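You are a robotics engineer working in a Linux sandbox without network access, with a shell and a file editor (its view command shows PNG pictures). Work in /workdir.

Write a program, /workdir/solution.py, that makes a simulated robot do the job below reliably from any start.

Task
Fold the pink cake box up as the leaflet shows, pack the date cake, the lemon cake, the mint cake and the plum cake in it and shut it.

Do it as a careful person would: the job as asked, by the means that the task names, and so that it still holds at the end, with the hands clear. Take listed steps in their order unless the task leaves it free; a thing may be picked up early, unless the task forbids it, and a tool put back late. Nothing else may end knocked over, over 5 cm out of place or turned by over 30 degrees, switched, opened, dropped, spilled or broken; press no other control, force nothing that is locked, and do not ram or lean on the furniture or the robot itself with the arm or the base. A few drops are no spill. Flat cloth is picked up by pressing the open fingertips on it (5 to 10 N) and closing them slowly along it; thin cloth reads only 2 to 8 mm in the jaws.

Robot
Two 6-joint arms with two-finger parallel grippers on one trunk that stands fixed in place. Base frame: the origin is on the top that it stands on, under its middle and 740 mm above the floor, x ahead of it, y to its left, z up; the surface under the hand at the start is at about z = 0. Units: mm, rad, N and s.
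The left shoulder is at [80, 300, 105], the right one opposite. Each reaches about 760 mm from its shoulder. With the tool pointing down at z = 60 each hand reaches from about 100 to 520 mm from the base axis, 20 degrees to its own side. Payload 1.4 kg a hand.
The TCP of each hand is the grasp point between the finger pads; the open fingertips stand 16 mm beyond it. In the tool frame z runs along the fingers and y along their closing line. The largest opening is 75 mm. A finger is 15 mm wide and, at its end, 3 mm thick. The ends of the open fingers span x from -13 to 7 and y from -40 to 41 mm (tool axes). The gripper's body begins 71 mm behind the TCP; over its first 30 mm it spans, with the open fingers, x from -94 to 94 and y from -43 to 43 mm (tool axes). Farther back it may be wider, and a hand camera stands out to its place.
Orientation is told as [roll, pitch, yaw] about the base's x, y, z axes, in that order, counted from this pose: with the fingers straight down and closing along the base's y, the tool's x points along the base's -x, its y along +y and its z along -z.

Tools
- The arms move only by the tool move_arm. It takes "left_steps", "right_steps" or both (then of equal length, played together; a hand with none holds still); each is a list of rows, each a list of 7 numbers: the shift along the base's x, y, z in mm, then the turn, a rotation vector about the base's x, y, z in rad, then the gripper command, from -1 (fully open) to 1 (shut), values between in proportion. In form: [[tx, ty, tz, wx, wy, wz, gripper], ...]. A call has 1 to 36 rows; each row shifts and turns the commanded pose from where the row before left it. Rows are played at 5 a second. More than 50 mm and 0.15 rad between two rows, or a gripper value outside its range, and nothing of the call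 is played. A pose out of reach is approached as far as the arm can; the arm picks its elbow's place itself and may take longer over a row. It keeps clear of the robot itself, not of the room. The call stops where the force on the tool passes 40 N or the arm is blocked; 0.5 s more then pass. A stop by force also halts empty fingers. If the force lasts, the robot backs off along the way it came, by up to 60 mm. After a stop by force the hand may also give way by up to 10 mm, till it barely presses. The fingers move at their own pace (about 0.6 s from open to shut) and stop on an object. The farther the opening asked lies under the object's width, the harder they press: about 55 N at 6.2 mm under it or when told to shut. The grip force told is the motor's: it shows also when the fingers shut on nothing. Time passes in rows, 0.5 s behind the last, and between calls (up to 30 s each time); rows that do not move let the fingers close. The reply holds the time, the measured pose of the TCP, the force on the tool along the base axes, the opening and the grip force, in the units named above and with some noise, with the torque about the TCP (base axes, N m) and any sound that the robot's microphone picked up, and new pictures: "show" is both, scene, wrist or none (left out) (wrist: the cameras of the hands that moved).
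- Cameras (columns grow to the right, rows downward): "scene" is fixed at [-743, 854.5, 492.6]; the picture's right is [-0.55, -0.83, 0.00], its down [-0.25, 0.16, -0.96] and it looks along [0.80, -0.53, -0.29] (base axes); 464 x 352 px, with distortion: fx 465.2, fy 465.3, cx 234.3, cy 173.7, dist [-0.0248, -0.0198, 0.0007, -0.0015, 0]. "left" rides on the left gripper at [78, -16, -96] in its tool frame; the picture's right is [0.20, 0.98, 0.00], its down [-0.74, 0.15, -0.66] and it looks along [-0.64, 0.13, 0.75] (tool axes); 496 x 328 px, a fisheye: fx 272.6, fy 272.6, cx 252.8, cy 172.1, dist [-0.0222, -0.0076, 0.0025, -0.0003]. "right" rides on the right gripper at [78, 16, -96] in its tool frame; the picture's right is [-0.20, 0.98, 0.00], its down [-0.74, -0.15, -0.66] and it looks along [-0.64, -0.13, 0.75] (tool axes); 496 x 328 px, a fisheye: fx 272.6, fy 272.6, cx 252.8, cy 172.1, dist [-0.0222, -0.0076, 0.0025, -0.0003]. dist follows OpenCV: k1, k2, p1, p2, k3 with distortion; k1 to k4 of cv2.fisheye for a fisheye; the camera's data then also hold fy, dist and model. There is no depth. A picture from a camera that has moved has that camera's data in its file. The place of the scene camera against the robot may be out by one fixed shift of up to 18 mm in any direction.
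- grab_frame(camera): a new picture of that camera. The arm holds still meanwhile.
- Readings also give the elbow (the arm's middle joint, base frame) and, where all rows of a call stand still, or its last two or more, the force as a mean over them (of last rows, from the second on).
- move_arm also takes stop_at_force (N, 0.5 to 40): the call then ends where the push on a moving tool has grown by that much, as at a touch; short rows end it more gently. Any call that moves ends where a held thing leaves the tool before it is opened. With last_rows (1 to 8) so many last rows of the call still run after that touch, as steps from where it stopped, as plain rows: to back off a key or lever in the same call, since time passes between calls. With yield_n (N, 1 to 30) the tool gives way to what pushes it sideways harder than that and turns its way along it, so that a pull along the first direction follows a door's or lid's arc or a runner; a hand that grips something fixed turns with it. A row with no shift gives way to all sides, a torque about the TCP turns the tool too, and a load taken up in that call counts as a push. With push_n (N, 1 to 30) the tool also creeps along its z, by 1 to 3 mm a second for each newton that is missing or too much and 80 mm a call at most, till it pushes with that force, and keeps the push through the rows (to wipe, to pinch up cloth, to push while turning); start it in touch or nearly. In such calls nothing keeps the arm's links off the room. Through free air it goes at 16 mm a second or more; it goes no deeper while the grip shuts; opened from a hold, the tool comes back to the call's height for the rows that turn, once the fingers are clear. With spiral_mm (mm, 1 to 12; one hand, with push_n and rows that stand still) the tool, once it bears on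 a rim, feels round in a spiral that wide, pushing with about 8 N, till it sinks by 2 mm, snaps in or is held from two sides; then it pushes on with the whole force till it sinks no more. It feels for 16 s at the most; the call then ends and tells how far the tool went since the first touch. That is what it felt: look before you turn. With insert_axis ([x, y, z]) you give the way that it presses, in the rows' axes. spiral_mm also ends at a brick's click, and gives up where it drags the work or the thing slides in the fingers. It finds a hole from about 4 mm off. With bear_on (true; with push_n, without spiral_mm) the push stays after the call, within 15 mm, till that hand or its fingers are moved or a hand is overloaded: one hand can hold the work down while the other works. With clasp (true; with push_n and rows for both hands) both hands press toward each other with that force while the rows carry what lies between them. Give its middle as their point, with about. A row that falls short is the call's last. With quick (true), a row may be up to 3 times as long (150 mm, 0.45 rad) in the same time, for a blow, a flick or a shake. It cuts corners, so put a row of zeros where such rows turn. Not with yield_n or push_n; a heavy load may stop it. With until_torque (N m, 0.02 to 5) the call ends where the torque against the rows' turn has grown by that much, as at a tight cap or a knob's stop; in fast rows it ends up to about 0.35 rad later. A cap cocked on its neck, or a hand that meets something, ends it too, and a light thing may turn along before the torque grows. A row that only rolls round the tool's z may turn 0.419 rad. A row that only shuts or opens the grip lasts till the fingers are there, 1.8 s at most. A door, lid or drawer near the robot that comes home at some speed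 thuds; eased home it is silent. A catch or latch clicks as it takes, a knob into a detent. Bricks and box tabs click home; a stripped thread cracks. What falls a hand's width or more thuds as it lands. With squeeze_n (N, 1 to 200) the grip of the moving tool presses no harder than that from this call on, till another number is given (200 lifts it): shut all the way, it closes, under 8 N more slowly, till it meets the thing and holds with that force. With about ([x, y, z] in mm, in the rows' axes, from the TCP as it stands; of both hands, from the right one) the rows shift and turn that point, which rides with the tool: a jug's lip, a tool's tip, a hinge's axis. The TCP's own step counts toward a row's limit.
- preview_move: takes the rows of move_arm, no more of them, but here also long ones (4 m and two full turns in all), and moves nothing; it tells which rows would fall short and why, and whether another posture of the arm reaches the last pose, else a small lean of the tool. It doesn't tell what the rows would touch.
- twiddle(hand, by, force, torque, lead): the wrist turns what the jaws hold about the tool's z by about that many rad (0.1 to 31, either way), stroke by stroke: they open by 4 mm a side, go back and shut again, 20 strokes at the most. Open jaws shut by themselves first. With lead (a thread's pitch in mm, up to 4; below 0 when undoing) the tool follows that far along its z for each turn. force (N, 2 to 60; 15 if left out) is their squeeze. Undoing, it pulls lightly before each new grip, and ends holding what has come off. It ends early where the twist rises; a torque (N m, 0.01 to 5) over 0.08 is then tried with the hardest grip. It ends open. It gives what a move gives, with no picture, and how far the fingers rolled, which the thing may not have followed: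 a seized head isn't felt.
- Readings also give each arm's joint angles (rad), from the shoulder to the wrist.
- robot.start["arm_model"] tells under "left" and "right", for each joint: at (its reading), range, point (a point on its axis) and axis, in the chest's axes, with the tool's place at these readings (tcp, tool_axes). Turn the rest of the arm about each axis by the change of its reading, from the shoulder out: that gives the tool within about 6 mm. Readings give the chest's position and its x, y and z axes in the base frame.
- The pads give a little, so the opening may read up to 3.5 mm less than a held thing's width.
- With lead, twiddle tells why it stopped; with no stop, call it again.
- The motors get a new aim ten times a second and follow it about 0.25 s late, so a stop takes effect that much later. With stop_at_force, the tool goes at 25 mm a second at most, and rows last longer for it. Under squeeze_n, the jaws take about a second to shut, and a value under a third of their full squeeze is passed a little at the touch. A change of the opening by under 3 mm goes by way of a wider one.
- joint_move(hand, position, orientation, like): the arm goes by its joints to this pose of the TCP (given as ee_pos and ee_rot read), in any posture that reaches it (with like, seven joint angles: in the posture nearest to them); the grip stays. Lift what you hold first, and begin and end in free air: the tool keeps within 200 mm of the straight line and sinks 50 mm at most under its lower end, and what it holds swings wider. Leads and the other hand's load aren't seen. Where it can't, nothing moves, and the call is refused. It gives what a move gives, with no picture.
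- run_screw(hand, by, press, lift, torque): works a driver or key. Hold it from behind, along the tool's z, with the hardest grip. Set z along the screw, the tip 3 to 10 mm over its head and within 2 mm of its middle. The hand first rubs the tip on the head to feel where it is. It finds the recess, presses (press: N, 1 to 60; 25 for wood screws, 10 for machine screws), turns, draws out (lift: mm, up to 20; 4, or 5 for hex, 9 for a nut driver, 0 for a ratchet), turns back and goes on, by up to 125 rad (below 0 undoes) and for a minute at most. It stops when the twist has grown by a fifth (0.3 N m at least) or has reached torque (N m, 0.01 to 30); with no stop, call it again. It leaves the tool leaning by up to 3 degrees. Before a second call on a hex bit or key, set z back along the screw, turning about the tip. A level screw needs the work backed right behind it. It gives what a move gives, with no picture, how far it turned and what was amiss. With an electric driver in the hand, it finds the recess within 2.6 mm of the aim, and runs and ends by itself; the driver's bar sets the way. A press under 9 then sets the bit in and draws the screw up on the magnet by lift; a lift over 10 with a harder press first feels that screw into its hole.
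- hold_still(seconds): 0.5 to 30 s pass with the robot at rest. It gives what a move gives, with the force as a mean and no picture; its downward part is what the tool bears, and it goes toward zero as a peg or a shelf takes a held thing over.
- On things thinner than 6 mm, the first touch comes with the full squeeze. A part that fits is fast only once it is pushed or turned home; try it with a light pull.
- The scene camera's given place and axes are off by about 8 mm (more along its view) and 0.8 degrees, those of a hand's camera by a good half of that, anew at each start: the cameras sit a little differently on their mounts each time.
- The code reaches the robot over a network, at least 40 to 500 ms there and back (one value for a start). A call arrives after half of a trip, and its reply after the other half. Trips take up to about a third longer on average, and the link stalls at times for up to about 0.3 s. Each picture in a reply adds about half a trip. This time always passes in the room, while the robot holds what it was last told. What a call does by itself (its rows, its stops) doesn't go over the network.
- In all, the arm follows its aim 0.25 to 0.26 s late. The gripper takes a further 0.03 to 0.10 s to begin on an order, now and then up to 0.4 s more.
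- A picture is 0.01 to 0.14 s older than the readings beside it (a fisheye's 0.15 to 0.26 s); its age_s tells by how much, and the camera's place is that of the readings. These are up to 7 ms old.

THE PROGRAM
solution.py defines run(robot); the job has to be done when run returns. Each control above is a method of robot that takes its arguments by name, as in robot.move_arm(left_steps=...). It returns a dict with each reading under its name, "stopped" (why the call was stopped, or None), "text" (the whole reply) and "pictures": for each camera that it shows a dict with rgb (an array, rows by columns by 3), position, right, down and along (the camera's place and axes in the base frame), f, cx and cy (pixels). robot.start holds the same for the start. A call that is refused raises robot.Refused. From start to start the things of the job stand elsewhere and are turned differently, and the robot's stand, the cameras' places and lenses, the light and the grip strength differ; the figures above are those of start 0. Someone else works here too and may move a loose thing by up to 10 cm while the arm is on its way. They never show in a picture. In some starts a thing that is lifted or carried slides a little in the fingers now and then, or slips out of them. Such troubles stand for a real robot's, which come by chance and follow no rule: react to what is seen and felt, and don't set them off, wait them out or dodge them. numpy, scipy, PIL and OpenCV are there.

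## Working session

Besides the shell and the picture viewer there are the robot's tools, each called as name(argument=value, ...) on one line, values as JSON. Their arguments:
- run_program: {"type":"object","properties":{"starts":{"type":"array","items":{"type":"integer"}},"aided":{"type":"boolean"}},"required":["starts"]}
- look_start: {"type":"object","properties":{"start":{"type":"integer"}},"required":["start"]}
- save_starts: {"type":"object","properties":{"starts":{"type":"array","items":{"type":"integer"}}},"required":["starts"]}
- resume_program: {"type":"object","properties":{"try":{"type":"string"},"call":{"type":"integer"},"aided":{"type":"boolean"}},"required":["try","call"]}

Start 0 reads:
time: 0.0
left_ee_pos: [396.9, 296.0, 125.8]
left_ee_rot: [-0.007, 0.007, 0.003]
left_ft_force: [0.5, 0.4, -0.5]
left_moment: [0.01, -0.01, 0.0]
left_opening: 75.0
left_grip_force: 0.1
left_joint angles: [0.007, 0.435, 0.0, 1.292, 1.421, 1.564, 0.012]
left_elbow: [190.9, 299.0, 345.1]
right_ee_pos: [304.2, -296.1, 127.3]
right_ee_rot: [0.005, 0.01, 0.0]
right_ft_force: [0.2, 0.0, 0.1]
right_moment: [0.03, 0.01, 0.01]
right_opening: 75.0
right_grip_force: 0.1
right_joint angles: [0.01, 0.072, 0.0, 1.745, 1.337, 1.566, 0.01]
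right_elbow: [98.9, -299.9, 367.9]
chest position: [-0.0, 0.0, 105.0]
chest axes: [[1.0, 0.0, 0.0], [0.0, 1.0, 0.0], [0.0, 0.0, 1.0]]
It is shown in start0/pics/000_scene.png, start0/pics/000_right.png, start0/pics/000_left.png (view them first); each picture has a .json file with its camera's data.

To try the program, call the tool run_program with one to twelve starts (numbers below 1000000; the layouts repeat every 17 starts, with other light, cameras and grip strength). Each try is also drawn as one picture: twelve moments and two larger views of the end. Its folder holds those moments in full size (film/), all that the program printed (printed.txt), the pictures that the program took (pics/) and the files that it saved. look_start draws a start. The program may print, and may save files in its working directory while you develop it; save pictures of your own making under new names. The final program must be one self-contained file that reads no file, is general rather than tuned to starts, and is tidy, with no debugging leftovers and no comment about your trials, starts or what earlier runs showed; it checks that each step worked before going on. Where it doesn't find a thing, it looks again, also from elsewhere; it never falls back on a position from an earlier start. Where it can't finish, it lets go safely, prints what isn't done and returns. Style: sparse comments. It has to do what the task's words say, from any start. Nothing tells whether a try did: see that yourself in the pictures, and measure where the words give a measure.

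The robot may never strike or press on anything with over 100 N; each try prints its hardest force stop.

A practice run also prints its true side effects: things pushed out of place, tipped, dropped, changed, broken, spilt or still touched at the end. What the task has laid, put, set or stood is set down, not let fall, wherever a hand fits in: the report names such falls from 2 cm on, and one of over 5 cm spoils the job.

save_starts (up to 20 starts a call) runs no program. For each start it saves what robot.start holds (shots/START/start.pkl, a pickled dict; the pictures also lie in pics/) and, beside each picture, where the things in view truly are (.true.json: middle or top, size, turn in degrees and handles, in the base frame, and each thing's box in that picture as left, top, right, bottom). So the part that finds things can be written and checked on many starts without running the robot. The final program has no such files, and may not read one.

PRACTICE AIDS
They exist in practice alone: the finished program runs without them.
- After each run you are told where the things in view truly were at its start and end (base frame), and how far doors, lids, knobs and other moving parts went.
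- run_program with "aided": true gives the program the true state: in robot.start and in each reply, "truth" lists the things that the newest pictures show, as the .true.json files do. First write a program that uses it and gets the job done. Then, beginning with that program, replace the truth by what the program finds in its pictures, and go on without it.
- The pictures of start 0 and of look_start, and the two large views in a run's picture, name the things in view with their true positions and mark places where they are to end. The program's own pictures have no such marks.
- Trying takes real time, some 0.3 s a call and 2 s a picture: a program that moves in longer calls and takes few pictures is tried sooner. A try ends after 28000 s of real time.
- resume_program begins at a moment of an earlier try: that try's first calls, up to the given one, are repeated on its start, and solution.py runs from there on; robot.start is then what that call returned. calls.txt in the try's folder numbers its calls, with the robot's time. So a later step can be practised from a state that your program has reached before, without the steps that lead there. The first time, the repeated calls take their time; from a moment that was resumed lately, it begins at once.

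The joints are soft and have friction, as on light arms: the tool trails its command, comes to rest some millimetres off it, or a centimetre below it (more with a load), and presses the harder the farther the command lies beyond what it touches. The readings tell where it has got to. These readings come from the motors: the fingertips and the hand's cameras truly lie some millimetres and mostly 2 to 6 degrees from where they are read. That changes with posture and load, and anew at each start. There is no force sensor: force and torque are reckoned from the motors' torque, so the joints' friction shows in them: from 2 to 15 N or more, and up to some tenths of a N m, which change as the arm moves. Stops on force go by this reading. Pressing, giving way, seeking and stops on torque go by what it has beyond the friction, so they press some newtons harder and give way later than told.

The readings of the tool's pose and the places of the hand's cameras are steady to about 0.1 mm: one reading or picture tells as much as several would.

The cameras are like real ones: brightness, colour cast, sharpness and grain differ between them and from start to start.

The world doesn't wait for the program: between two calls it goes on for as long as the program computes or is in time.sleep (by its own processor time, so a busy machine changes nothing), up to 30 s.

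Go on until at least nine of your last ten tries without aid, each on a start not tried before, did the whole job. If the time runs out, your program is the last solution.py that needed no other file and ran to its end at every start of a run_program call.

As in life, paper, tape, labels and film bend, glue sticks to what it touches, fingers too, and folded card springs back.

```bash
cd /workdir; ls -laR . | head -50; cat start0/pics/*.json; nproc; free -g; python3 --version
```

```text
.:
total 16
drwxr-xr-x  4 agent agent 4096 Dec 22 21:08 .
drwxr-xr-x 22 root  root  4096 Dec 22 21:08 ..
drwxr-xr-x  2 agent agent 4096 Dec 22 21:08 pics
drwxr-xr-x  3 agent agent 4096 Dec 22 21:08 start0

./pics:
total 8
drwxr-xr-x 2 agent agent 4096 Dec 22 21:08 .
drwxr-xr-x 4 agent agent 4096 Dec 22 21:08 ..

./start0:
total 12
drwxr-xr-x 3 agent agent 4096 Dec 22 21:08 .
drwxr-xr-x 4 agent agent 4096 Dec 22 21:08 ..
drwxr-xr-x 2 agent agent 4096 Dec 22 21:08 pics

./start0/pics:
total 648
drwxr-xr-x 2 agent agent   4096 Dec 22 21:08 .
drwxr-xr-x 3 agent agent   4096 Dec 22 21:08 ..
-rw-r--r-- 1 agent agent    272 Jan  1  1970 000_left.json
-rw-r--r-- 1 agent agent 230365 Jan  1  1970 000_left.png
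-rw-r--r-- 1 agent agent    274 Jan  1  1970 000_right.json
-rw-r--r-- 1 agent agent 163365 Jan  1  1970 000_right.png
-rw-r--r-- 1 agent agent    276 Jan  1  1970 000_scene.json
-rw-r--r-- 1 agent agent 244359 Jan  1  1970 000_scene.png
{"position": [318.9, 281.3, 223.4], "right": [-0.2061, 0.9785, -0.0062], "down": [0.7405, 0.1601, 0.6527], "along": [0.6397, 0.13, -0.7576], "f": 272.6, "cx": 252.8, "cy": 172.1, "fy": 272.6, "dist": [-0.0222, -0.0076, 0.0025, -0.0003], "model": "fisheye", "age_s": 0.202}{"position": [226.8, -280.5, 224.9], "right": [0.2041, 0.9789, 0.0037], "down": [0.7439, -0.1576, 0.6495], "along": [0.6364, -0.1298, -0.7604], "f": 272.6, "cx": 252.8, "cy": 172.1, "fy": 272.6, "dist": [-0.0222, -0.0076, 0.0025, -0.0003], "model": "fisheye", "age_s": 0.19}{"position": [-743.0, 854.5, 492.6], "right": [-0.552, -0.8338, 0.0], "down": [-0.2453, 0.1624, -0.9557], "along": [0.7969, -0.5276, -0.2942], "f": 465.2, "cx": 234.3, "cy": 173.7, "fy": 465.3, "dist": [-0.0248, -0.0198, 0.0007, -0.0015, 0], "model": "radial", "age_s": 0.075}2
               total        used        free      shared  buff/cache   available
Mem:               3           0           3           0           0           3
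Swap:              0           0           0
Python 3.13.15
```

View /workdir/start0/pics/000_scene.png

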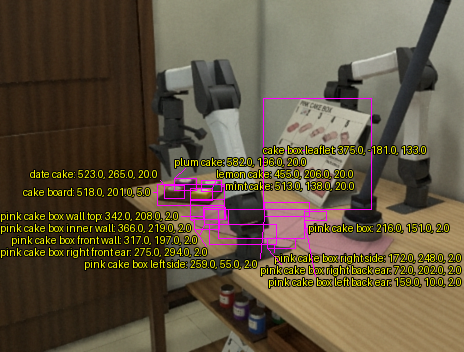

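View /workdir/start0/pics/000_right.png

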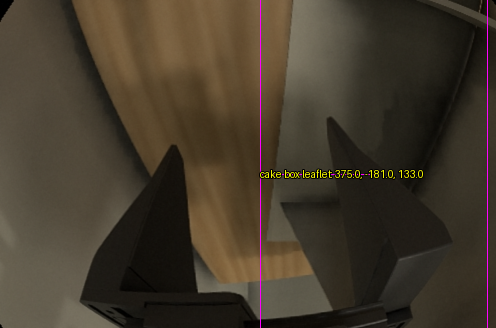

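View /workdir/start0/pics/000_left.png

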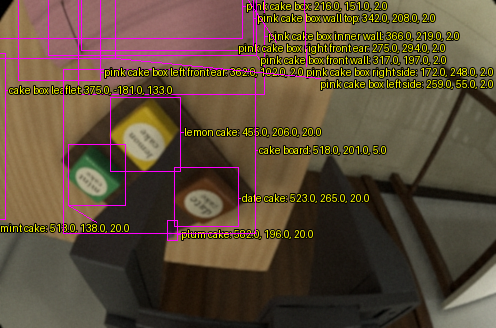

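save_starts(starts=[0,1,2,3,4,5,6,7,8,9,10,11,12,13,14,15,16])

```text
shots/0: start.pkl, pics/000_scene.true.json, pics/000_right.true.json, pics/000_left.true.json
shots/1: start.pkl, pics/000_scene.true.json, pics/000_right.true.json, pics/000_left.true.json
shots/2: start.pkl, pics/000_scene.true.json, pics/000_right.true.json, pics/000_left.true.json
start 3: the simulator could not run this start; take another
shots/4: start.pkl, pics/000_scene.true.json, pics/000_right.true.json, pics/000_left.true.json
shots/5: start.pkl, pics/000_scene.true.json, pics/000_right.true.json, pics/000_left.true.json
shots/6: start.pkl, pics/000_scene.true.json, pics/000_right.true.json, pics/000_left.true.json
shots/7: start.pkl, pics/000_scene.true.json, pics/000_right.true.json, pics/000_left.true.json
shots/8: start.pkl, pics/000_scene.true.json, pics/000_right.true.json, pics/000_left.true.json
shots/9: start.pkl, pics/000_scene.true.json, pics/000_right.true.json, pics/000_left.true.json
shots/10: start.pkl, pics/000_scene.true.json, pics/000_right.true.json, pics/000_left.true.json
shots/11: start.pkl, pics/000_scene.true.json, pics/000_right.true.json, pics/000_left.true.json
shots/12: start.pkl, pics/000_scene.true.json, pics/000_right.true.json, pics/000_left.true.json
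shots/13: start.pkl, pics/000_scene.true.json, pics/000_right.true.json, pics/000_left.true.json
shots/14: start.pkl, pics/000_scene.true.json, pics/000_right.true.json, pics/000_left.true.json
shots/15: start.pkl, pics/000_scene.true.json, pics/000_right.true.json, pics/000_left.true.json
shots/16: start.pkl, pics/000_scene.true.json, pics/000_right.true.json, pics/000_left.true.json
```

```bash
cd /workdir; ls -R shots/0; cat shots/0/pics/000_scene.true.json; echo; python3 -c "
import pickle
d=pickle.load(open('shots/0/start.pkl','rb'))
for k,v in d.items():
    if k!='pictures': print(k,':',v)
for k,v in d['pictures'].items():
    print(k,{a:(b if a!='rgb' else b.shape) for a,b in v.items()})
"; pip list 2>/dev/null
```

```text
shots/0:
pics
start.pkl

shots/0/pics:
000_left.json
000_left.png
000_left.true.json
000_right.json
000_right.png
000_right.true.json
000_scene.json
000_scene.png
000_scene.true.json
{"time_s": 0.0, "things": [{"name": "pink cake box", "centre": [216.0, 151.0, 2.0], "size": [163.0, 173.0, 3.0], "yaw": 114.0, "tilt": 0, "foot_top_z": [0.0, 3.0], "box": [218, 209, 304, 238]}, {"name": "date cake", "centre": [523.0, 265.0, 20.0], "size": [52.0, 52.0, 22.0], "yaw": -136.0, "tilt": 0, "foot_top_z": [9.0, 31.0], "box": [164, 185, 184, 198]}, {"name": "lemon cake", "centre": [455.0, 206.0, 20.0], "size": [52.0, 52.0, 22.0], "yaw": -140.0, "tilt": 0, "foot_top_z": [9.0, 31.0], "box": [190, 188, 212, 200]}, {"name": "mint cake", "centre": [513.0, 138.0, 20.0], "size": [52.0, 52.0, 22.0], "yaw": -136.0, "tilt": 0, "foot_top_z": [9.0, 31.0], "box": [201, 180, 221, 191]}, {"name": "plum cake", "centre": [582.0, 196.0, 20.0], "size": [52.0, 52.0, 22.0], "yaw": -148.0, "tilt": 0, "foot_top_z": [9.0, 31.0], "box": [174, 178, 196, 190]}, {"name": "pink cake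 box inner wall", "centre": [366.0, 219.0, 2.0], "handles": [[380.0, 226.0, 2.0]], "moves": "turns", "axis": [0.41, -0.91, 0.0], "pivot": [345.0, 210.0, 2.0], "now": 0.0, "shut_open": [90.0, 0.0], "box": [190, 199, 224, 219]}, {"name": "cake box leaflet", "centre": [375.0, -181.0, 133.0], "size": [420.0, 193.0, 265.0], "yaw": 167.0, "tilt": 0, "foot_top_z": [0.0, 265.0], "box": [263, 98, 371, 209]}, {"name": "pink cake box wall top", "centre": [342.0, 208.0, 2.0], "moves": "turns", "axis": [0.41, -0.91, 0.0], "pivot": [338.0, 207.0, 2.0], "now": -0.0, "shut_open": [90.0, 0.0], "box": [203, 207, 225, 219]}, {"name": "pink cake box right front ear", "centre": [275.0, 294.0, 2.0], "handles": [[297.0, 299.0, 2.0]], "moves": "turns", "axis": [0.41, -0.91, 0.0], "pivot": [248.0, 283.0, 2.0], "now": -0.0, "shut_open": [90.0, 0.0], "box": [194, 219, 219, 229]}, {"name": "pink cake box front wall", "centre": [317.0, 197.0, 2.0], "moves": "turns", "axis": [0.41, -0.91, 0.0], "pivot": [295.0, 187.0, 2.0], "now": -0.0, "shut_open": [90.0, 0.0], "box": [204, 209, 228, 224]}, {"name": "cake board", "centre": [518.0, 201.0, 5.0], "size": [170.0, 170.0, 9.0], "yaw": -140.0, "tilt": 0, "foot_top_z": [0.0, 9.0], "box": [157, 184, 224, 205]}, {"name": "pink cake box left front ear", "centre": [362.0, 102.0, 2.0], "handles": [[378.0, 120.0, 2.0]], "moves": "turns", "axis": [0.41, -0.91, 0.0], "pivot": [335.0, 89.0, 2.0], "now": -0.0, "shut_open": [90.0, 0.0]}, {"name": "pink cake box right side", "centre": [172.0, 248.0, 2.0], "moves": "turns", "axis": [0.91, 0.41, 0.0], "pivot": [182.0, 226.0, 2.0], "now": 0.0, "shut_open": [90.0, 0.0], "box": [209, 224, 276, 244]}, {"name": "pink cake box left side", "centre": [259.0, 55.0, 2.0], "moves": "turns", "axis": [-0.91, -0.41, 0.0], "pivot": [249.0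, 77.0, 2.0], "now": 0.0, "shut_open": [90.0, 0.0], "box": [264, 202, 309, 216]}, {"name": "pink cake box right back ear", "centre": [72.0, 202.0, 2.0], "handles": [[55.0, 190.0, 2.0]], "moves": "turns", "axis": [-0.41, 0.91, 0.0], "pivot": [96.0, 214.0, 2.0], "now": 0.0, "shut_open": [90.0, 0.0], "box": [267, 238, 295, 248]}, {"name": "pink cake box left back ear", "centre": [159.0, 10.0, 2.0], "handles": [[136.0, 10.0, 2.0]], "moves": "turns", "axis": [-0.41, 0.91, 0.0], "pivot": [184.0, 20.0, 2.0], "now": 0.0, "shut_open": [90.0, 0.0], "box": [304, 211, 326, 220]}]}
stopped : None
text : time: 0.0
left_ee_pos: [396.9, 296.0, 125.8]
left_ee_rot: [-0.007, 0.007, 0.003]
left_ft_force: [0.5, 0.4, -0.5]
left_moment: [0.01, -0.01, 0.0]
left_opening: 75.0
left_grip_force: 0.1
left_joint angles: [0.007, 0.435, 0.0, 1.292, 1.421, 1.564, 0.012]
left_elbow: [190.9, 299.0, 345.1]
right_ee_pos: [304.2, -296.1, 127.3]
right_ee_rot: [0.005, 0.01, 0.0]
right_ft_force: [0.2, 0.0, 0.1]
right_moment: [0.03, 0.01, 0.01]
right_opening: 75.0
right_grip_force: 0.1
right_joint angles: [0.01, 0.072, 0.0, 1.745, 1.337, 1.566, 0.01]
right_elbow: [98.9, -299.9, 367.9]
chest position: [-0.0, 0.0, 105.0]
chest axes: [[1.0, 0.0, 0.0], [0.0, 1.0, 0.0], [0.0, 0.0, 1.0]]
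time : 0.0
left_ee_pos : [396.9, 296.0, 125.8]
left_ee_rot : [-0.007, 0.007, 0.003]
left_ft_force : [0.5, 0.4, -0.5]
left_moment : [0.01, -0.01, 0.0]
left_opening : 75.0
left_grip_force : 0.1
left_joint angles : [0.007, 0.435, 0.0, 1.292, 1.421, 1.564, 0.012]
left_elbow : [190.9, 299.0, 345.1]
right_ee_pos : [304.2, -296.1, 127.3]
right_ee_rot : [0.005, 0.01, 0.0]
right_ft_force : [0.2, 0.0, 0.1]
right_moment : [0.03, 0.01, 0.01]
right_opening : 75.0
right_grip_force : 0.1
right_joint angles : [0.01, 0.072, 0.0, 1.745, 1.337, 1.566, 0.01]
right_elbow : [98.9, -299.9, 367.9]
chest position : [-0.0, 0.0, 105.0]
chest axes : [[1.0, 0.0, 0.0], [0.0, 1.0, 0.0], [0.0, 0.0, 1.0]]
arm_model : {'left': {'at': [0.00768, 0.43459, 0.0, 1.29189, 1.4214, 1.56364, 0.01134], 'range': [[-2.58309, 3.01942], [-1.53589, 2.05949], [0.0, 0.0], [0.03491, 3.05433], [-1.53589, 1.53589], [0.03491, 3.10669], [-2.05949, 2.05949]], 'point': [[60.0, 300.0, -40.9], [80.0, 299.8, 0.0], [80.0, 299.8, 0.0], [191.1, 299.0, 239.5], [442.5, 297.1, 260.8], [481.5, 296.8, 186.6], [441.8, 296.8, 151.5]], 'axis': [[0.0, 0.0, -1.0], [0.0076, 1.0, 0.0], [0.0, 0.0, 0.0], [0.0076, 1.0, 0.0], [0.0076, 1.0, 0.0], [1.0, -0.0076, -0.0063], [0.0063, 0.007, 1.0]], 'slides': [False, False, False, False, False, False, False], 'tcp': [397.0, 295.8, 20.8], 'tool_axes': [[-1.0, -0.0038, 0.0064], [-0.0038, 1.0, -0.007], [-0.0063, -0.007, -1.0]]}, 'right': {'at': [0.00977, 0.07086, 0.0, 1.74463, 1.3371, 1.56486, 0.01047], 'range': [[-2.58309, 3.01942], [-1.53589, 2.05949], [0.0, 0.0], [0.03491, 3.05433], [-1.53589, 1.53589], [0.03491, 3.10669], [-2.05949, 2.05949]], 'point': [[60.0, -300.0, -40.9], [80.0, -299.8, 0.0], [80.0, -299.8, 0.0], [98.7, -299.6, 263.4], [350.9, -297.1, 262.2], [389.6, -296.8, 187.8], [349.7, -297.0, 152.9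]], 'axis': [[0.0, 0.0, 1.0], [-0.0097, 1.0, 0.0], [0.0, 0.0, 0.0], [-0.0097, 1.0, 0.0], [-0.0097, 1.0, 0.0], [-0.9999, -0.0097, 0.0109], [-0.0109, 0.0059, -0.9999]], 'slides': [False, False, False, False, False, False, False], 'tcp': [304.3, -296.2, 22.4], 'tool_axes': [[-0.9999, 0.0008, 0.0109], [0.0009, 1.0, 0.0059], [-0.0109, 0.0059, -0.9999]]}}
scene {'position': array([-743. ,  854.5,  492.6]), 'right': array([-0.552 , -0.8338,  0.    ]), 'down': array([-0.2453,  0.1624, -0.9557]), 'along': array([ 0.7969, -0.5276, -0.2942]), 'f': 465.2, 'cx': 234.3, 'cy': 173.7, 'fy': 465.3, 'dist': array([-0.0248, -0.0198,  0.0007, -0.0015,  0.    ]), 'model': 'radial', 'age_s': 0.075, 'rgb': (352, 464, 3)}
right {'position': array([ 226.8, -280.5,  224.9]), 'right': array([0.2041, 0.9789, 0.0037]), 'down': array([ 0.7439, -0.1576,  0.6495]), 'along': array([ 0.6364, -0.1298, -0.7604]), 'f': 272.6, 'cx': 252.8, 'cy': 172.1, 'fy': 272.6, 'dist': array([-0.0222, -0.0076,  0.0025, -0.0003]), 'model': 'fisheye', 'age_s': 0.19, 'rgb': (328, 496, 3)}
left {'position': array([318.9, 281.3, 223.4]), 'right': array([-0.2061,  0.9785, -0.0062]), 'down': array([0.7405, 0.1601, 0.6527]), 'along': array([ 0.6397,  0.13  , -0.7576]), 'f': 272.6, 'cx': 252.8, 'cy': 172.1, 'fy': 272.6, 'dist': array([-0.0222, -0.0076,  0.0025, -0.0003]), 'model': 'fisheye', 'age_s': 0.202, 'rgb': (328, 496, 3)}
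```

```bash
cd /workdir; mkdir -p tools view; cat > tools/mont.py <<'E'
import sys,cv2,numpy as np
def mont(files,out,cols=3,scale=1.0,labels=None):
    ims=[cv2.imread(f) if isinstance(f,str) else f for f in files]
    ims=[cv2.resize(i,None,fx=scale,fy=scale,interpolation=cv2.INTER_CUBIC if scale>1 else cv2.INTER_AREA) for i in ims]
    h=max(i.shape[0] for i in ims);w=max(i.shape[1] for i in ims)
    rows=(len(ims)+cols-1)//cols
    M=np.zeros((rows*h,cols*w,3),np.uint8)
    for k,i in enumerate(ims):
        r,c=divmod(k,cols)
        i=i.copy()
        lab=labels[k] if labels else (files[k][-28:] if isinstance(files[k],str) else str(k))
        cv2.putText(i,lab,(3,13),0,0.45,(0,255,255),1)
        M[r*h:r*h+i.shape[0],c*w:c*w+i.shape[1]]=i
    cv2.imwrite(out,M)
if __name__=='__main__':
    mont(sys.argv[4:],sys.argv[1],int(sys.argv[2]),float(sys.argv[3]))
E
python3 tools/mont.py view/a.png 4 1 $(for i in 0 1 2 4 5 6 7 8 9 10 11 12 13 14 15 16; do echo shots/$i/pics/000_scene.png; done)
python3 - <<'E'
import json,pickle
for s in range(17):
    if s==3: continue
    T={}
    for c in ['scene','left','right']:
        for t in json.load(open(f'shots/{s}/pics/000_{c}.true.json'))['things']: T[t['name']]=t
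    d=pickle.load(open(f'shots/{s}/start.pkl','rb'))
    print('---',s,d['left_ee_pos'],d['right_ee_pos'],d['pictures']['scene']['position'],d['chest position'])
    for n,t in T.items():
        if 'size' in t: print('  ',n,t['centre'],t['size'],t['yaw'],t['foot_top_z'])
    print('   ',[n for n in T if 'size' not in T[n]].__len__())
E
```

```text
--- 0 [396.9, 296.0, 125.8] [304.2, -296.1, 127.3] [-743.   854.5  492.6] [-0.0, 0.0, 105.0]
   pink cake box [216.0, 151.0, 2.0] [163.0, 173.0, 3.0] 114.0 [0.0, 3.0]
   date cake [523.0, 265.0, 20.0] [52.0, 52.0, 22.0] -136.0 [9.0, 31.0]
   lemon cake [455.0, 206.0, 20.0] [52.0, 52.0, 22.0] -140.0 [9.0, 31.0]
   mint cake [513.0, 138.0, 20.0] [52.0, 52.0, 22.0] -136.0 [9.0, 31.0]
   plum cake [582.0, 196.0, 20.0] [52.0, 52.0, 22.0] -148.0 [9.0, 31.0]
   cake box leaflet [375.0, -181.0, 133.0] [420.0, 193.0, 265.0] 167.0 [0.0, 265.0]
   cake board [518.0, 201.0, 5.0] [170.0, 170.0, 9.0] -140.0 [0.0, 9.0]
    9
--- 1 [396.6, 295.3, 121.2] [397.8, -295.4, 124.5] [-616.8 1422.3  429.6] [-0.1, 0.1, 104.8]
   pink cake box [316.0, 192.0, 2.0] [163.0, 173.0, 3.0] 103.0 [0.0, 3.0]
   date cake [674.0, 112.0, 20.0] [52.0, 52.0, 22.0] 104.0 [9.0, 31.0]Traceback (most recent call last):
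  File "<stdin>", line 10, in <module>
KeyError: 'centre'
```

View /workdir/view/a.png

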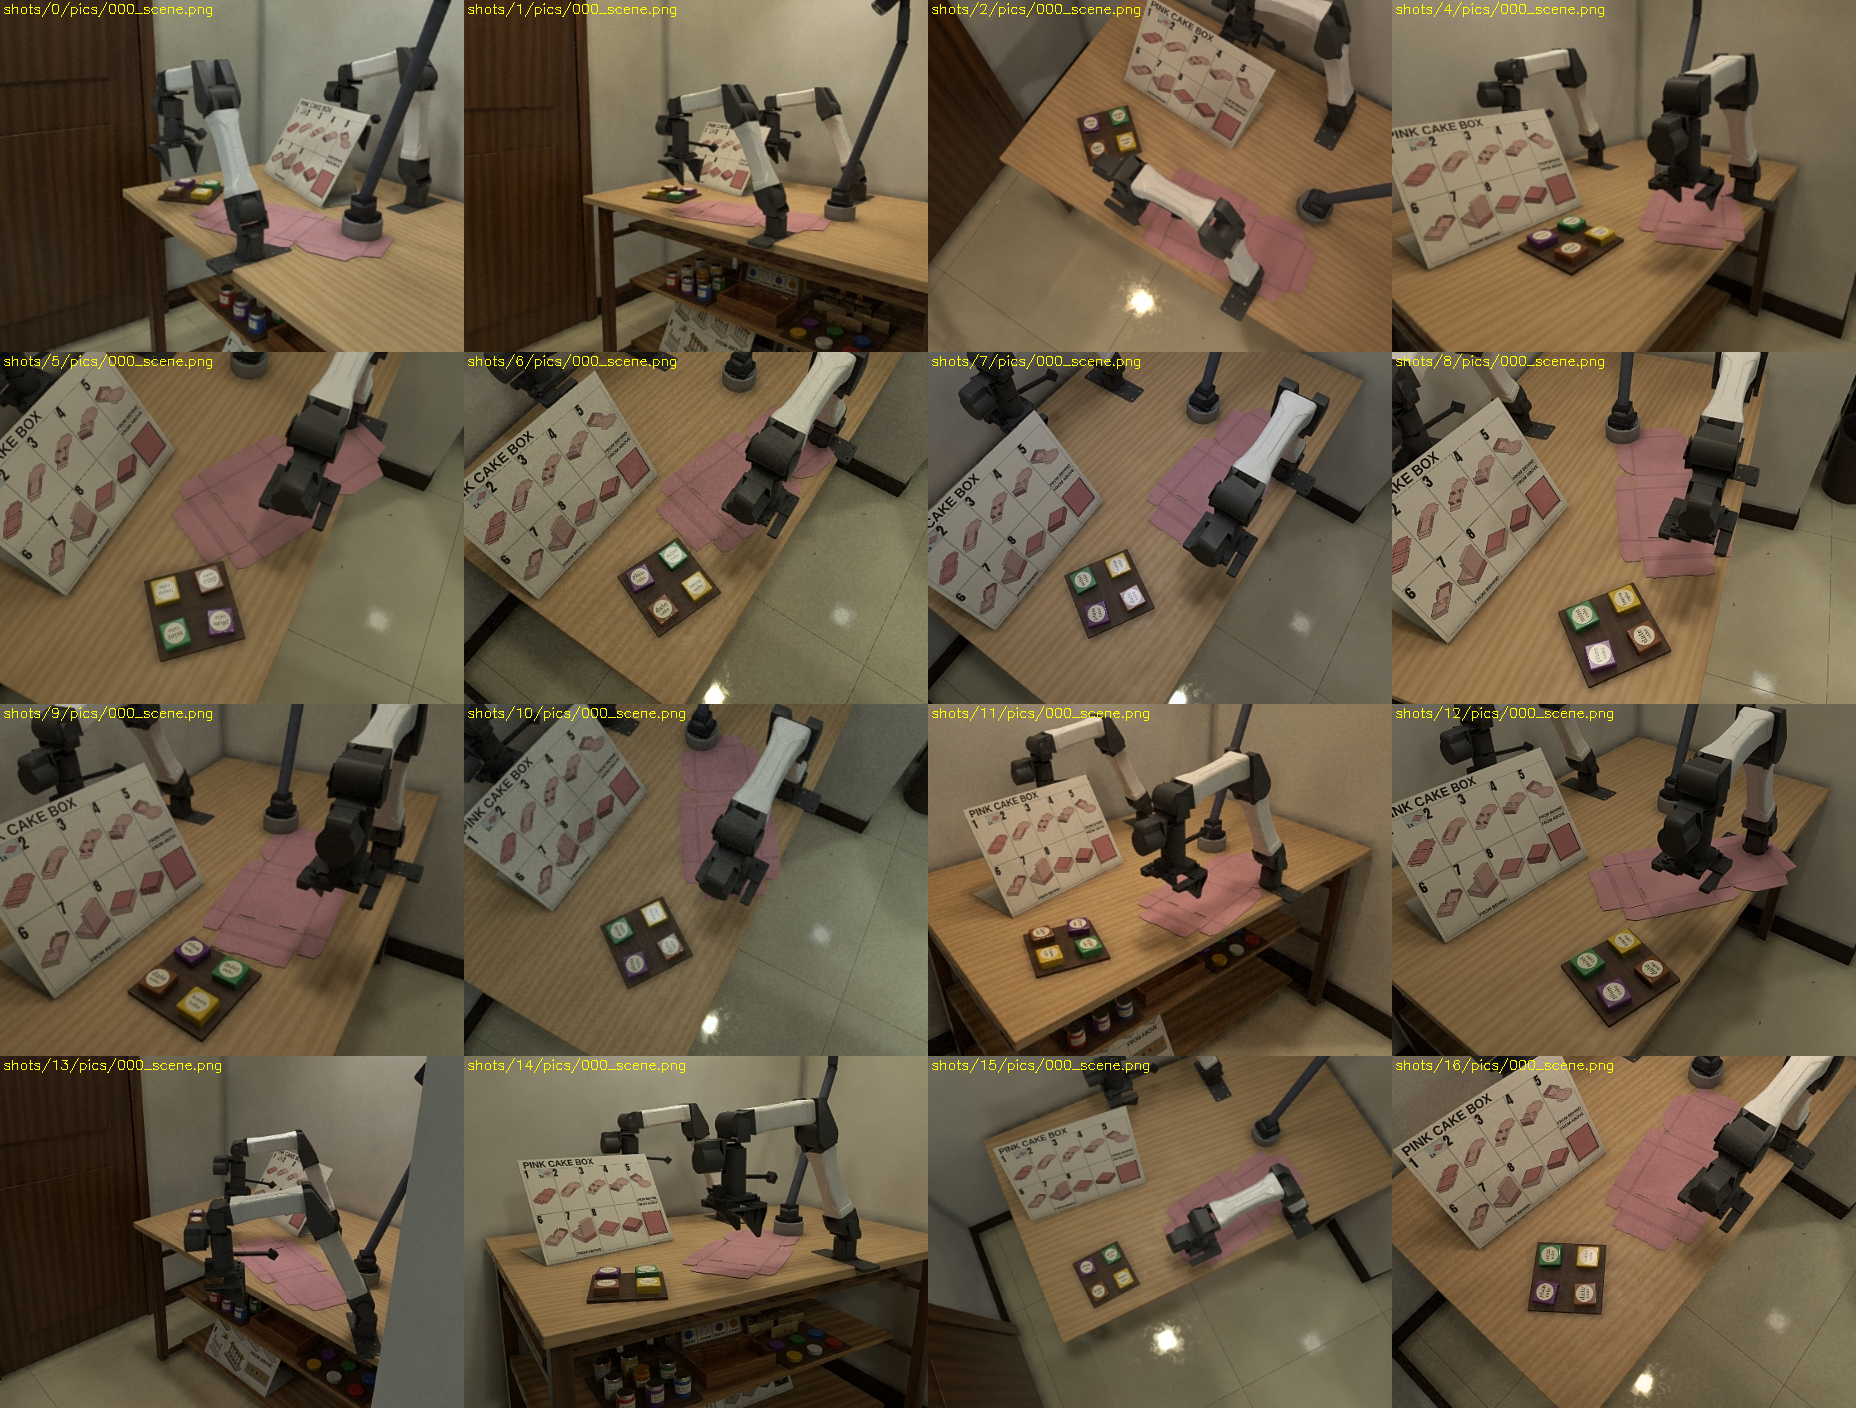

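```bash
cd /workdir; python3 - <<'E'
import json,pickle
names={}
for s in range(17):
    if s==3: continue
    T={}
    for c in ['scene','left','right']:
        for t in json.load(open(f'shots/{s}/pics/000_{c}.true.json'))['things']: T[t['name']]=t
    d=pickle.load(open(f'shots/{s}/start.pkl','rb'))
    print('---',s,d['left_ee_pos'],d['right_ee_pos'],d['pictures']['scene']['position'])
    for n in ['pink cake box','cake board','cake box leaflet']:
        t=T.get(n)
        if t: print('  ',n,t.get('centre',t.get('top')),t['size'],t['yaw'],t['foot_top_z'])
    print('   ',[(n[:4],t.get('centre',t.get('top'))[:2],t['yaw']) for n,t in T.items() if n.endswith('cake')])
    for n in T: names.setdefault(n,[]).append(s)
for n in names: print(n,names[n])
E
```

```text
--- 0 [396.9, 296.0, 125.8] [304.2, -296.1, 127.3] [-743.   854.5  492.6]
   pink cake box [216.0, 151.0, 2.0] [163.0, 173.0, 3.0] 114.0 [0.0, 3.0]
   cake board [518.0, 201.0, 5.0] [170.0, 170.0, 9.0] -140.0 [0.0, 9.0]
   cake box leaflet [375.0, -181.0, 133.0] [420.0, 193.0, 265.0] 167.0 [0.0, 265.0]
    [('date', [523.0, 265.0], -136.0), ('lemo', [455.0, 206.0], -140.0), ('mint', [513.0, 138.0], -136.0), ('plum', [582.0, 196.0], -148.0)]
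--- 1 [396.6, 295.3, 121.2] [397.8, -295.4, 124.5] [-616.8 1422.3  429.6]
   pink cake box [316.0, 192.0, 2.0] [163.0, 173.0, 3.0] 103.0 [0.0, 3.0]
   cake box leaflet [601.0, -169.0, 133.0] [420.0, 193.0, 265.0] 166.0 [0.0, 265.0]
    [('date', [674.0, 112.0], 104.0), ('lemo', [659.0, 201.0], 100.0), ('mint', [570.0, 185.0], 104.0), ('plum', [585.0, 97.0], 92.0)]
--- 2 [396.7, 295.7, 121.2] [397.2, -295.3, 124.0] [ 192.8  546.2 1358.9]
   pink cake box [257.0, 213.0, 2.0] [163.0, 173.0, 3.0] 95.0 [0.0, 3.0]
   cake box leaflet [503.0, -147.0, 133.0] [420.0, 193.0, 265.0] 176.0 [0.0, 265.0]
    [('date', [646.0, 188.0], -128.0), ('lemo', [587.0, 121.0], -132.0), ('mint', [654.0, 61.0], -128.0), ('plum', [714.0, 129.0], -140.0)]
--- 4 [397.7, 295.7, 106.6] [395.1, -295.8, 128.8] [1046.3  578.1  392.1]
   pink cake box [244.0, 221.0, 2.0] [163.0, 173.0, 3.0] 113.0 [0.0, 3.0]
   cake board [574.0, 83.0, 5.0] [170.0, 170.0, 9.0] 180.0 [0.0, 9.0]
   cake box leaflet [605.0, -155.0, 133.0] [420.0, 193.0, 265.0] 177.0 [0.0, 265.0]
    [('date', [619.0, 128.0], -176.0), ('lemo', [529.0, 128.0], 180.0), ('mint', [529.0, 38.0], -176.0), ('plum', [619.0, 38.0], 172.0)]
--- 5 [393.3, 295.4, 121.1] [398.6, -295.8, 124.0] [894.7 371.6 929. ]
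   pink cake box [365.0, 193.0, 2.0] [163.0, 173.0, 3.0] 60.0 [0.0, 3.0]
   cake box leaflet [539.0, -149.0, 133.0] [420.0, 193.0, 265.0] 177.0 [0.0, 265.0]
    [('date', [601.0, 187.0], -45.0), ('lemo', [660.0, 119.0], -49.0), ('mint', [728.0, 178.0], -45.0), ('plum', [669.0, 246.0], -57.0)]
--- 6 [396.9, 295.1, 125.5] [396.5, -295.5, 124.0] [861.4 413.5 908. ]
   pink cake box [332.0, 180.0, 2.0] [163.0, 173.0, 3.0] 75.0 [0.0, 3.0]
    [('date', [695.0, 226.0], 164.0), ('lemo', [610.0, 256.0], 160.0), ('mint', [580.0, 172.0], 164.0), ('plum', [664.0, 141.0], 152.0)]
--- 7 [396.3, 295.3, 123.0] [392.0, -295.7, 126.7] [787.3 385.6 942.9]
   pink cake box [223.0, 171.0, 2.0] [163.0, 173.0, 3.0] 86.0 [0.0, 3.0]
   cake board [621.0, 117.0, 5.0] [170.0, 170.0, 9.0] -120.0 [0.0, 9.0]
   cake box leaflet [639.0, -145.0, 133.0] [420.0, 193.0, 265.0] -179.0 [0.0, 265.0]
    [('date', [605.0, 178.0], -116.0), ('lemo', [560.0, 101.0], -120.0), ('mint', [637.0, 55.0], -116.0), ('plum', [683.0, 133.0], -128.0)]
--- 8 [397.1, 295.7, 121.3] [396.6, -295.3, 124.5] [992.5 331.3 808.9]
   pink cake box [260.0, 208.0, 2.0] [163.0, 173.0, 3.0] 112.0 [0.0, 3.0]
   cake board [606.0, 180.0, 5.0] [170.0, 170.0, 9.0] -137.0 [0.0, 9.0]
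   cake box leaflet [506.0, -169.0, 133.0] [420.0, 193.0, 265.0] 169.0 [0.0, 265.0]
    [('date', [609.0, 244.0], -133.0), ('lemo', [543.0, 183.0], -137.0), ('mint', [604.0, 117.0], -133.0), ('plum', [670.0, 178.0], -145.0)]
--- 9 [392.9, 295.9, 121.5] [397.8, -295.9, 124.3] [1050.4  439.3  613.2]
   pink cake box [318.0, 141.0, 2.0] [163.0, 173.0, 3.0] 95.0 [0.0, 3.0]
   cake box leaflet [535.0, -162.0, 133.0] [420.0, 193.0, 265.0] 174.0 [0.0, 265.0]
    [('date', [647.0, 58.0], 87.0), ('lemo', [659.0, 147.0], 83.0), ('mint', [569.0, 159.0], 87.0), ('plum', [558.0, 69.0], 75.0)]
--- 10 [396.7, 295.6, 125.5] [398.3, -295.8, 124.3] [779.1 386.1 942.9]
   pink cake box [259.0, 211.0, 2.0] [163.0, 173.0, 3.0] 121.0 [0.0, 3.0]
   cake board [621.0, 165.0, 5.0] [170.0, 170.0, 9.0] -125.0 [0.0, 9.0]
   cake box leaflet [446.0, -161.0, 133.0] [420.0, 193.0, 265.0] 176.0 [0.0, 265.0]
    [('date', [610.0, 227.0], -121.0), ('lemo', [558.0, 154.0], -125.0), ('mint', [632.0, 102.0], -121.0), ('plum', [684.0, 175.0], -133.0)]
--- 11 [397.5, 294.7, 113.9] [397.5, -300.2, 123.0] [1090.6 1012.2  673.1]
   pink cake box [267.0, 225.0, 2.0] [163.0, 173.0, 3.0] 101.0 [0.0, 3.0]
   cake box leaflet [533.0, -152.0, 133.0] [420.0, 193.0, 265.0] -170.0 [0.0, 265.0]
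    [('date', [712.0, 123.0], 78.0), ('lemo', [737.0, 210.0], 74.0), ('mint', [650.0, 235.0], 78.0), ('plum', [625.0, 149.0], 66.0)]
--- 12 [397.0, 295.1, 120.7] [396.4, -295.4, 124.2] [1043.9  572.1  695.3]
   pink cake box [307.0, 170.0, 2.0] [163.0, 173.0, 3.0] 53.0 [0.0, 3.0]
   cake board [623.0, 256.0, 5.0] [170.0, 170.0, 9.0] -107.0 [0.0, 9.0]
   cake box leaflet [559.0, -163.0, 133.0] [420.0, 193.0, 265.0] 174.0 [0.0, 265.0]
    [('date', [594.0, 312.0], -103.0), ('lemo', [567.0, 226.0], -107.0), ('mint', [653.0, 199.0], -103.0), ('plum', [680.0, 285.0], -115.0)]
--- 13 [398.0, 295.5, 108.6] [396.8, -295.5, 124.7] [ 359.9 1388.5  783.4]
   pink cake box [282.0, -128.0, 2.0] [163.0, 173.0, 3.0] 26.0 [0.0, 3.0]
   cake board [578.0, -474.0, 5.0] [170.0, 170.0, 9.0] -176.0 [0.0, 9.0]
    [('date', [620.0, -426.0], -172.0), ('lemo', [530.0, -432.0], -176.0), ('mint', [537.0, -522.0], -172.0), ('plum', [626.0, -516.0], 176.0)]
--- 14 [397.1, 295.6, 126.3] [397.1, -299.5, 128.1] [1052.9 1145.7  387.2]
   pink cake box [296.0, 135.0, 2.0] [163.0, 173.0, 3.0] 127.0 [0.0, 3.0]
   cake board [675.0, 219.0, 5.0] [170.0, 170.0, 9.0] 157.0 [0.0, 9.0]
   cake box leaflet [608.0, -163.0, 133.0] [420.0, 193.0, 265.0] -170.0 [0.0, 265.0]
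    [('date', [734.0, 243.0], 161.0), ('lemo', [651.0, 278.0], 157.0), ('mint', [616.0, 195.0], 161.0), ('plum', [699.0, 160.0], 149.0)]
--- 15 [396.7, 295.8, 120.5] [396.8, -295.3, 124.1] [ 665.9  554.3 1431.7]
   pink cake box [299.0, 209.0, 2.0] [163.0, 173.0, 3.0] 99.0 [0.0, 3.0]
    [('date', [778.0, 272.0], -173.0), ('lemo', [688.0, 267.0], -177.0), ('mint', [692.0, 177.0], -173.0), ('plum', [782.0, 182.0], 175.0)]
--- 16 [396.9, 295.6, 127.5] [396.4, -296.0, 124.3] [854.1 415.6 927.4]
   pink cake box [359.0, 147.0, 2.0] [163.0, 173.0, 3.0] 102.0 [0.0, 3.0]
   cake box leaflet [597.0, -164.0, 133.0] [420.0, 193.0, 265.0] 173.0 [0.0, 265.0]
    [('date', [735.0, 186.0], -138.0), ('lemo', [664.0, 131.0], -142.0), ('mint', [719.0, 60.0], -138.0), ('plum', [790.0, 115.0], -150.0)]
pink cake box [0, 1, 2, 4, 5, 6, 7, 8, 9, 10, 11, 12, 13, 14, 15, 16]
date cake [0, 1, 2, 4, 5, 6, 7, 8, 9, 10, 11, 12, 13, 14, 15, 16]
lemon cake [0, 1, 2, 4, 5, 6, 7, 8, 9, 10, 11, 12, 13, 14, 15, 16]
mint cake [0, 1, 2, 4, 5, 6, 7, 8, 9, 10, 11, 12, 13, 14, 15, 16]
plum cake [0, 1, 2, 4, 5, 6, 7, 8, 9, 10, 11, 12, 13, 14, 15, 16]
pink cake box inner wall [0, 1, 2, 4, 6, 7, 8, 9, 10, 11, 12, 13, 14, 15, 16]
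cake box leaflet [0, 1, 2, 4, 5, 7, 8, 9, 10, 11, 12, 14, 16]
pink cake box wall top [0, 1, 2, 4, 5, 6, 7, 8, 9, 10, 11, 12, 13, 14, 15, 16]
pink cake box right front ear [0, 1, 2, 4, 5, 6, 7, 8, 9, 10, 11, 12, 13, 14, 15, 16]
pink cake box front wall [0, 1, 2, 4, 5, 6, 7, 8, 9, 10, 11, 12, 13, 14, 15, 16]
cake board [0, 4, 7, 8, 10, 12, 13, 14]
pink cake box left front ear [0, 1, 2, 4, 6, 7, 8, 9, 10, 11, 13, 14, 15, 16]
pink cake box right side [0, 1, 2, 4, 5, 6, 7, 8, 9, 10, 11, 12, 13, 14, 15, 16]
pink cake box left side [0, 1, 2, 4, 5, 6, 7, 8, 9, 10, 11, 13, 14, 15, 16]
pink cake box right back ear [0, 1, 2, 5, 6, 7, 9, 11, 12, 13, 14, 15, 16]
pink cake box left back ear [0, 15]
pink cake box inside [1, 2, 4, 5, 6, 7, 8, 9, 10, 11, 12, 13, 14, 15, 16]
pink cake box back wall [1, 2, 4, 5, 6, 8, 9, 10, 11, 12, 15, 16]
pink cake box right lid wing [5, 6, 12, 13]
pink cake box lid [5]
```

look_start(start=5)

```text
time: 0.0
left_ee_pos: [393.3, 295.4, 121.1]
left_ee_rot: [-0.005, 0.021, 0.0]
left_ft_force: [0.7, 0.5, 0.4]
left_moment: [0.02, 0.0, 0.02]
left_opening: 74.9
left_grip_force: 0.1
left_joint angles: [0.009, 0.431, 0.0, 1.318, 1.414, 1.564, 0.01]
left_elbow: [190.0, 299.0, 344.9]
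right_ee_pos: [398.6, -295.8, 124.0]
right_ee_rot: [0.007, 0.01, 0.0]
right_ft_force: [-0.9, 0.4, -0.3]
right_moment: [0.01, -0.01, 0.01]
right_opening: 74.9
right_grip_force: 0.0
right_joint angles: [0.009, 0.445, 0.0, 1.283, 1.422, 1.564, 0.009]
right_elbow: [194.1, -298.9, 342.9]
chest position: [-0.3, -0.2, 104.9]
chest axes: [[1.0, 0.0, 0.0], [0.0, 1.0, 0.0], [0.0, 0.0, 1.0]]
pictures: runs/002_start5/pics/000_scene.png, runs/002_start5/pics/000_right.png, runs/002_start5/pics/000_left.png
```

```bash
cd /workdir; python3 - <<'E'
import json,numpy as np
T={}
for c in ['scene','left','right']:
    for t in json.load(open(f'shots/5/pics/000_{c}.true.json'))['things']: T[t['name']]=t
b=T['pink cake box']; c=np.array(b['centre']); a=np.radians(b['yaw']-90)
R=np.array([[np.cos(a),-np.sin(a),0],[np.sin(a),np.cos(a),0],[0,0,1]])
for n,t in T.items():
    t.pop('box',0)
    if 'pivot' in t:
        print(n,'c',np.round(R.T@(t['centre']-c),1),'piv',np.round(R.T@(t['pivot']-c),1),'ax',np.round(R.T@t['axis'],2),[np.round(R.T@(h-c),1) for h in t.get('handles',[])],t['shut_open'],t['now'])
    else: print(t)
E
python3 tools/mont.py view/a.png 2 2 shots/5/pics/000_scene.png shots/13/pics/000_scene.png shots/13/pics/000_right.png shots/9/pics/000_scene.png
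```

```text
{'name': 'pink cake box', 'centre': [365.0, 193.0, 2.0], 'size': [163.0, 173.0, 3.0], 'yaw': 60.0, 'tilt': 0, 'foot_top_z': [0.0, 3.0]}
{'name': 'date cake', 'centre': [601.0, 187.0, 20.0], 'size': [52.0, 52.0, 22.0], 'yaw': -45.0, 'tilt': 0, 'foot_top_z': [9.0, 31.0]}
{'name': 'pink cake box inside', 'top': [363.0, 194.0, 3.0], 'size': [136.0, 136.0], 'yaw': 60.0}
{'name': 'lemon cake', 'centre': [660.0, 119.0, 20.0], 'size': [52.0, 52.0, 22.0], 'yaw': -49.0, 'tilt': 0, 'foot_top_z': [9.0, 31.0]}
{'name': 'mint cake', 'centre': [728.0, 178.0, 20.0], 'size': [52.0, 52.0, 22.0], 'yaw': -45.0, 'tilt': 0, 'foot_top_z': [9.0, 31.0]}
{'name': 'plum cake', 'centre': [669.0, 246.0, 20.0], 'size': [52.0, 52.0, 22.0], 'yaw': -57.0, 'tilt': 0, 'foot_top_z': [9.0, 31.0]}
pink cake box right side c [-1.000e-01  1.062e+02  0.000e+00] piv [ 0. 82.  0.] ax [1. 0. 0.] [] [90.0, 0.0] 0.0
pink cake box right back ear c [-110.7  105.8    0. ] piv [-83.5 106.5   0. ] ax [-0.  1.  0.] [array([-131.1,  101. ,    0. ])] [90.0, 0.0] 0.0
pink cake box back wall c [-111.1    0.5    0. ] piv [-87.    0.6   0. ] ax [-0.  1.  0.] [] [90.0, 0.0] -0.0
pink cake box right front ear c [112.4 105.3   0. ] piv [ 82.8 106.7   0. ] ax [ 0. -1.  0.] [array([135.5, 101.3,   0. ])] [90.0, 0.0] -0.0
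pink cake box front wall c [110.6   0.4   0. ] piv [86.5  0.3  0. ] ax [ 0. -1.  0.] [] [90.0, 0.0] -0.0
{'name': 'cake box leaflet', 'centre': [539.0, -149.0, 133.0], 'size': [420.0, 193.0, 265.0], 'yaw': 177.0, 'tilt': 0, 'foot_top_z': [0.0, 265.0]}
pink cake box right lid wing c [-219.5   96.1    0. ] piv [-216.5   77.1    0. ] ax [1. 0. 0.] [array([-230.6,  109.4,    0. ])] [90.0, 0.0] 0.0
pink cake box wall top c [137.6  -0.3   0. ] piv [134.  -0.   0.] ax [ 0. -1.  0.] [] [90.0, 0.0] -0.0
pink cake box left side c [  -0.4 -105.3    0. ] piv [ -0.5 -81.1   0. ] ax [-1. -0.  0.] [] [90.0, 0.0] -0.0
pink cake box lid c [-215.9    0.     0. ] piv [-135.3    0.4    0. ] ax [-0.  1.  0.] [] [90.0, 0.0] 0.0
```

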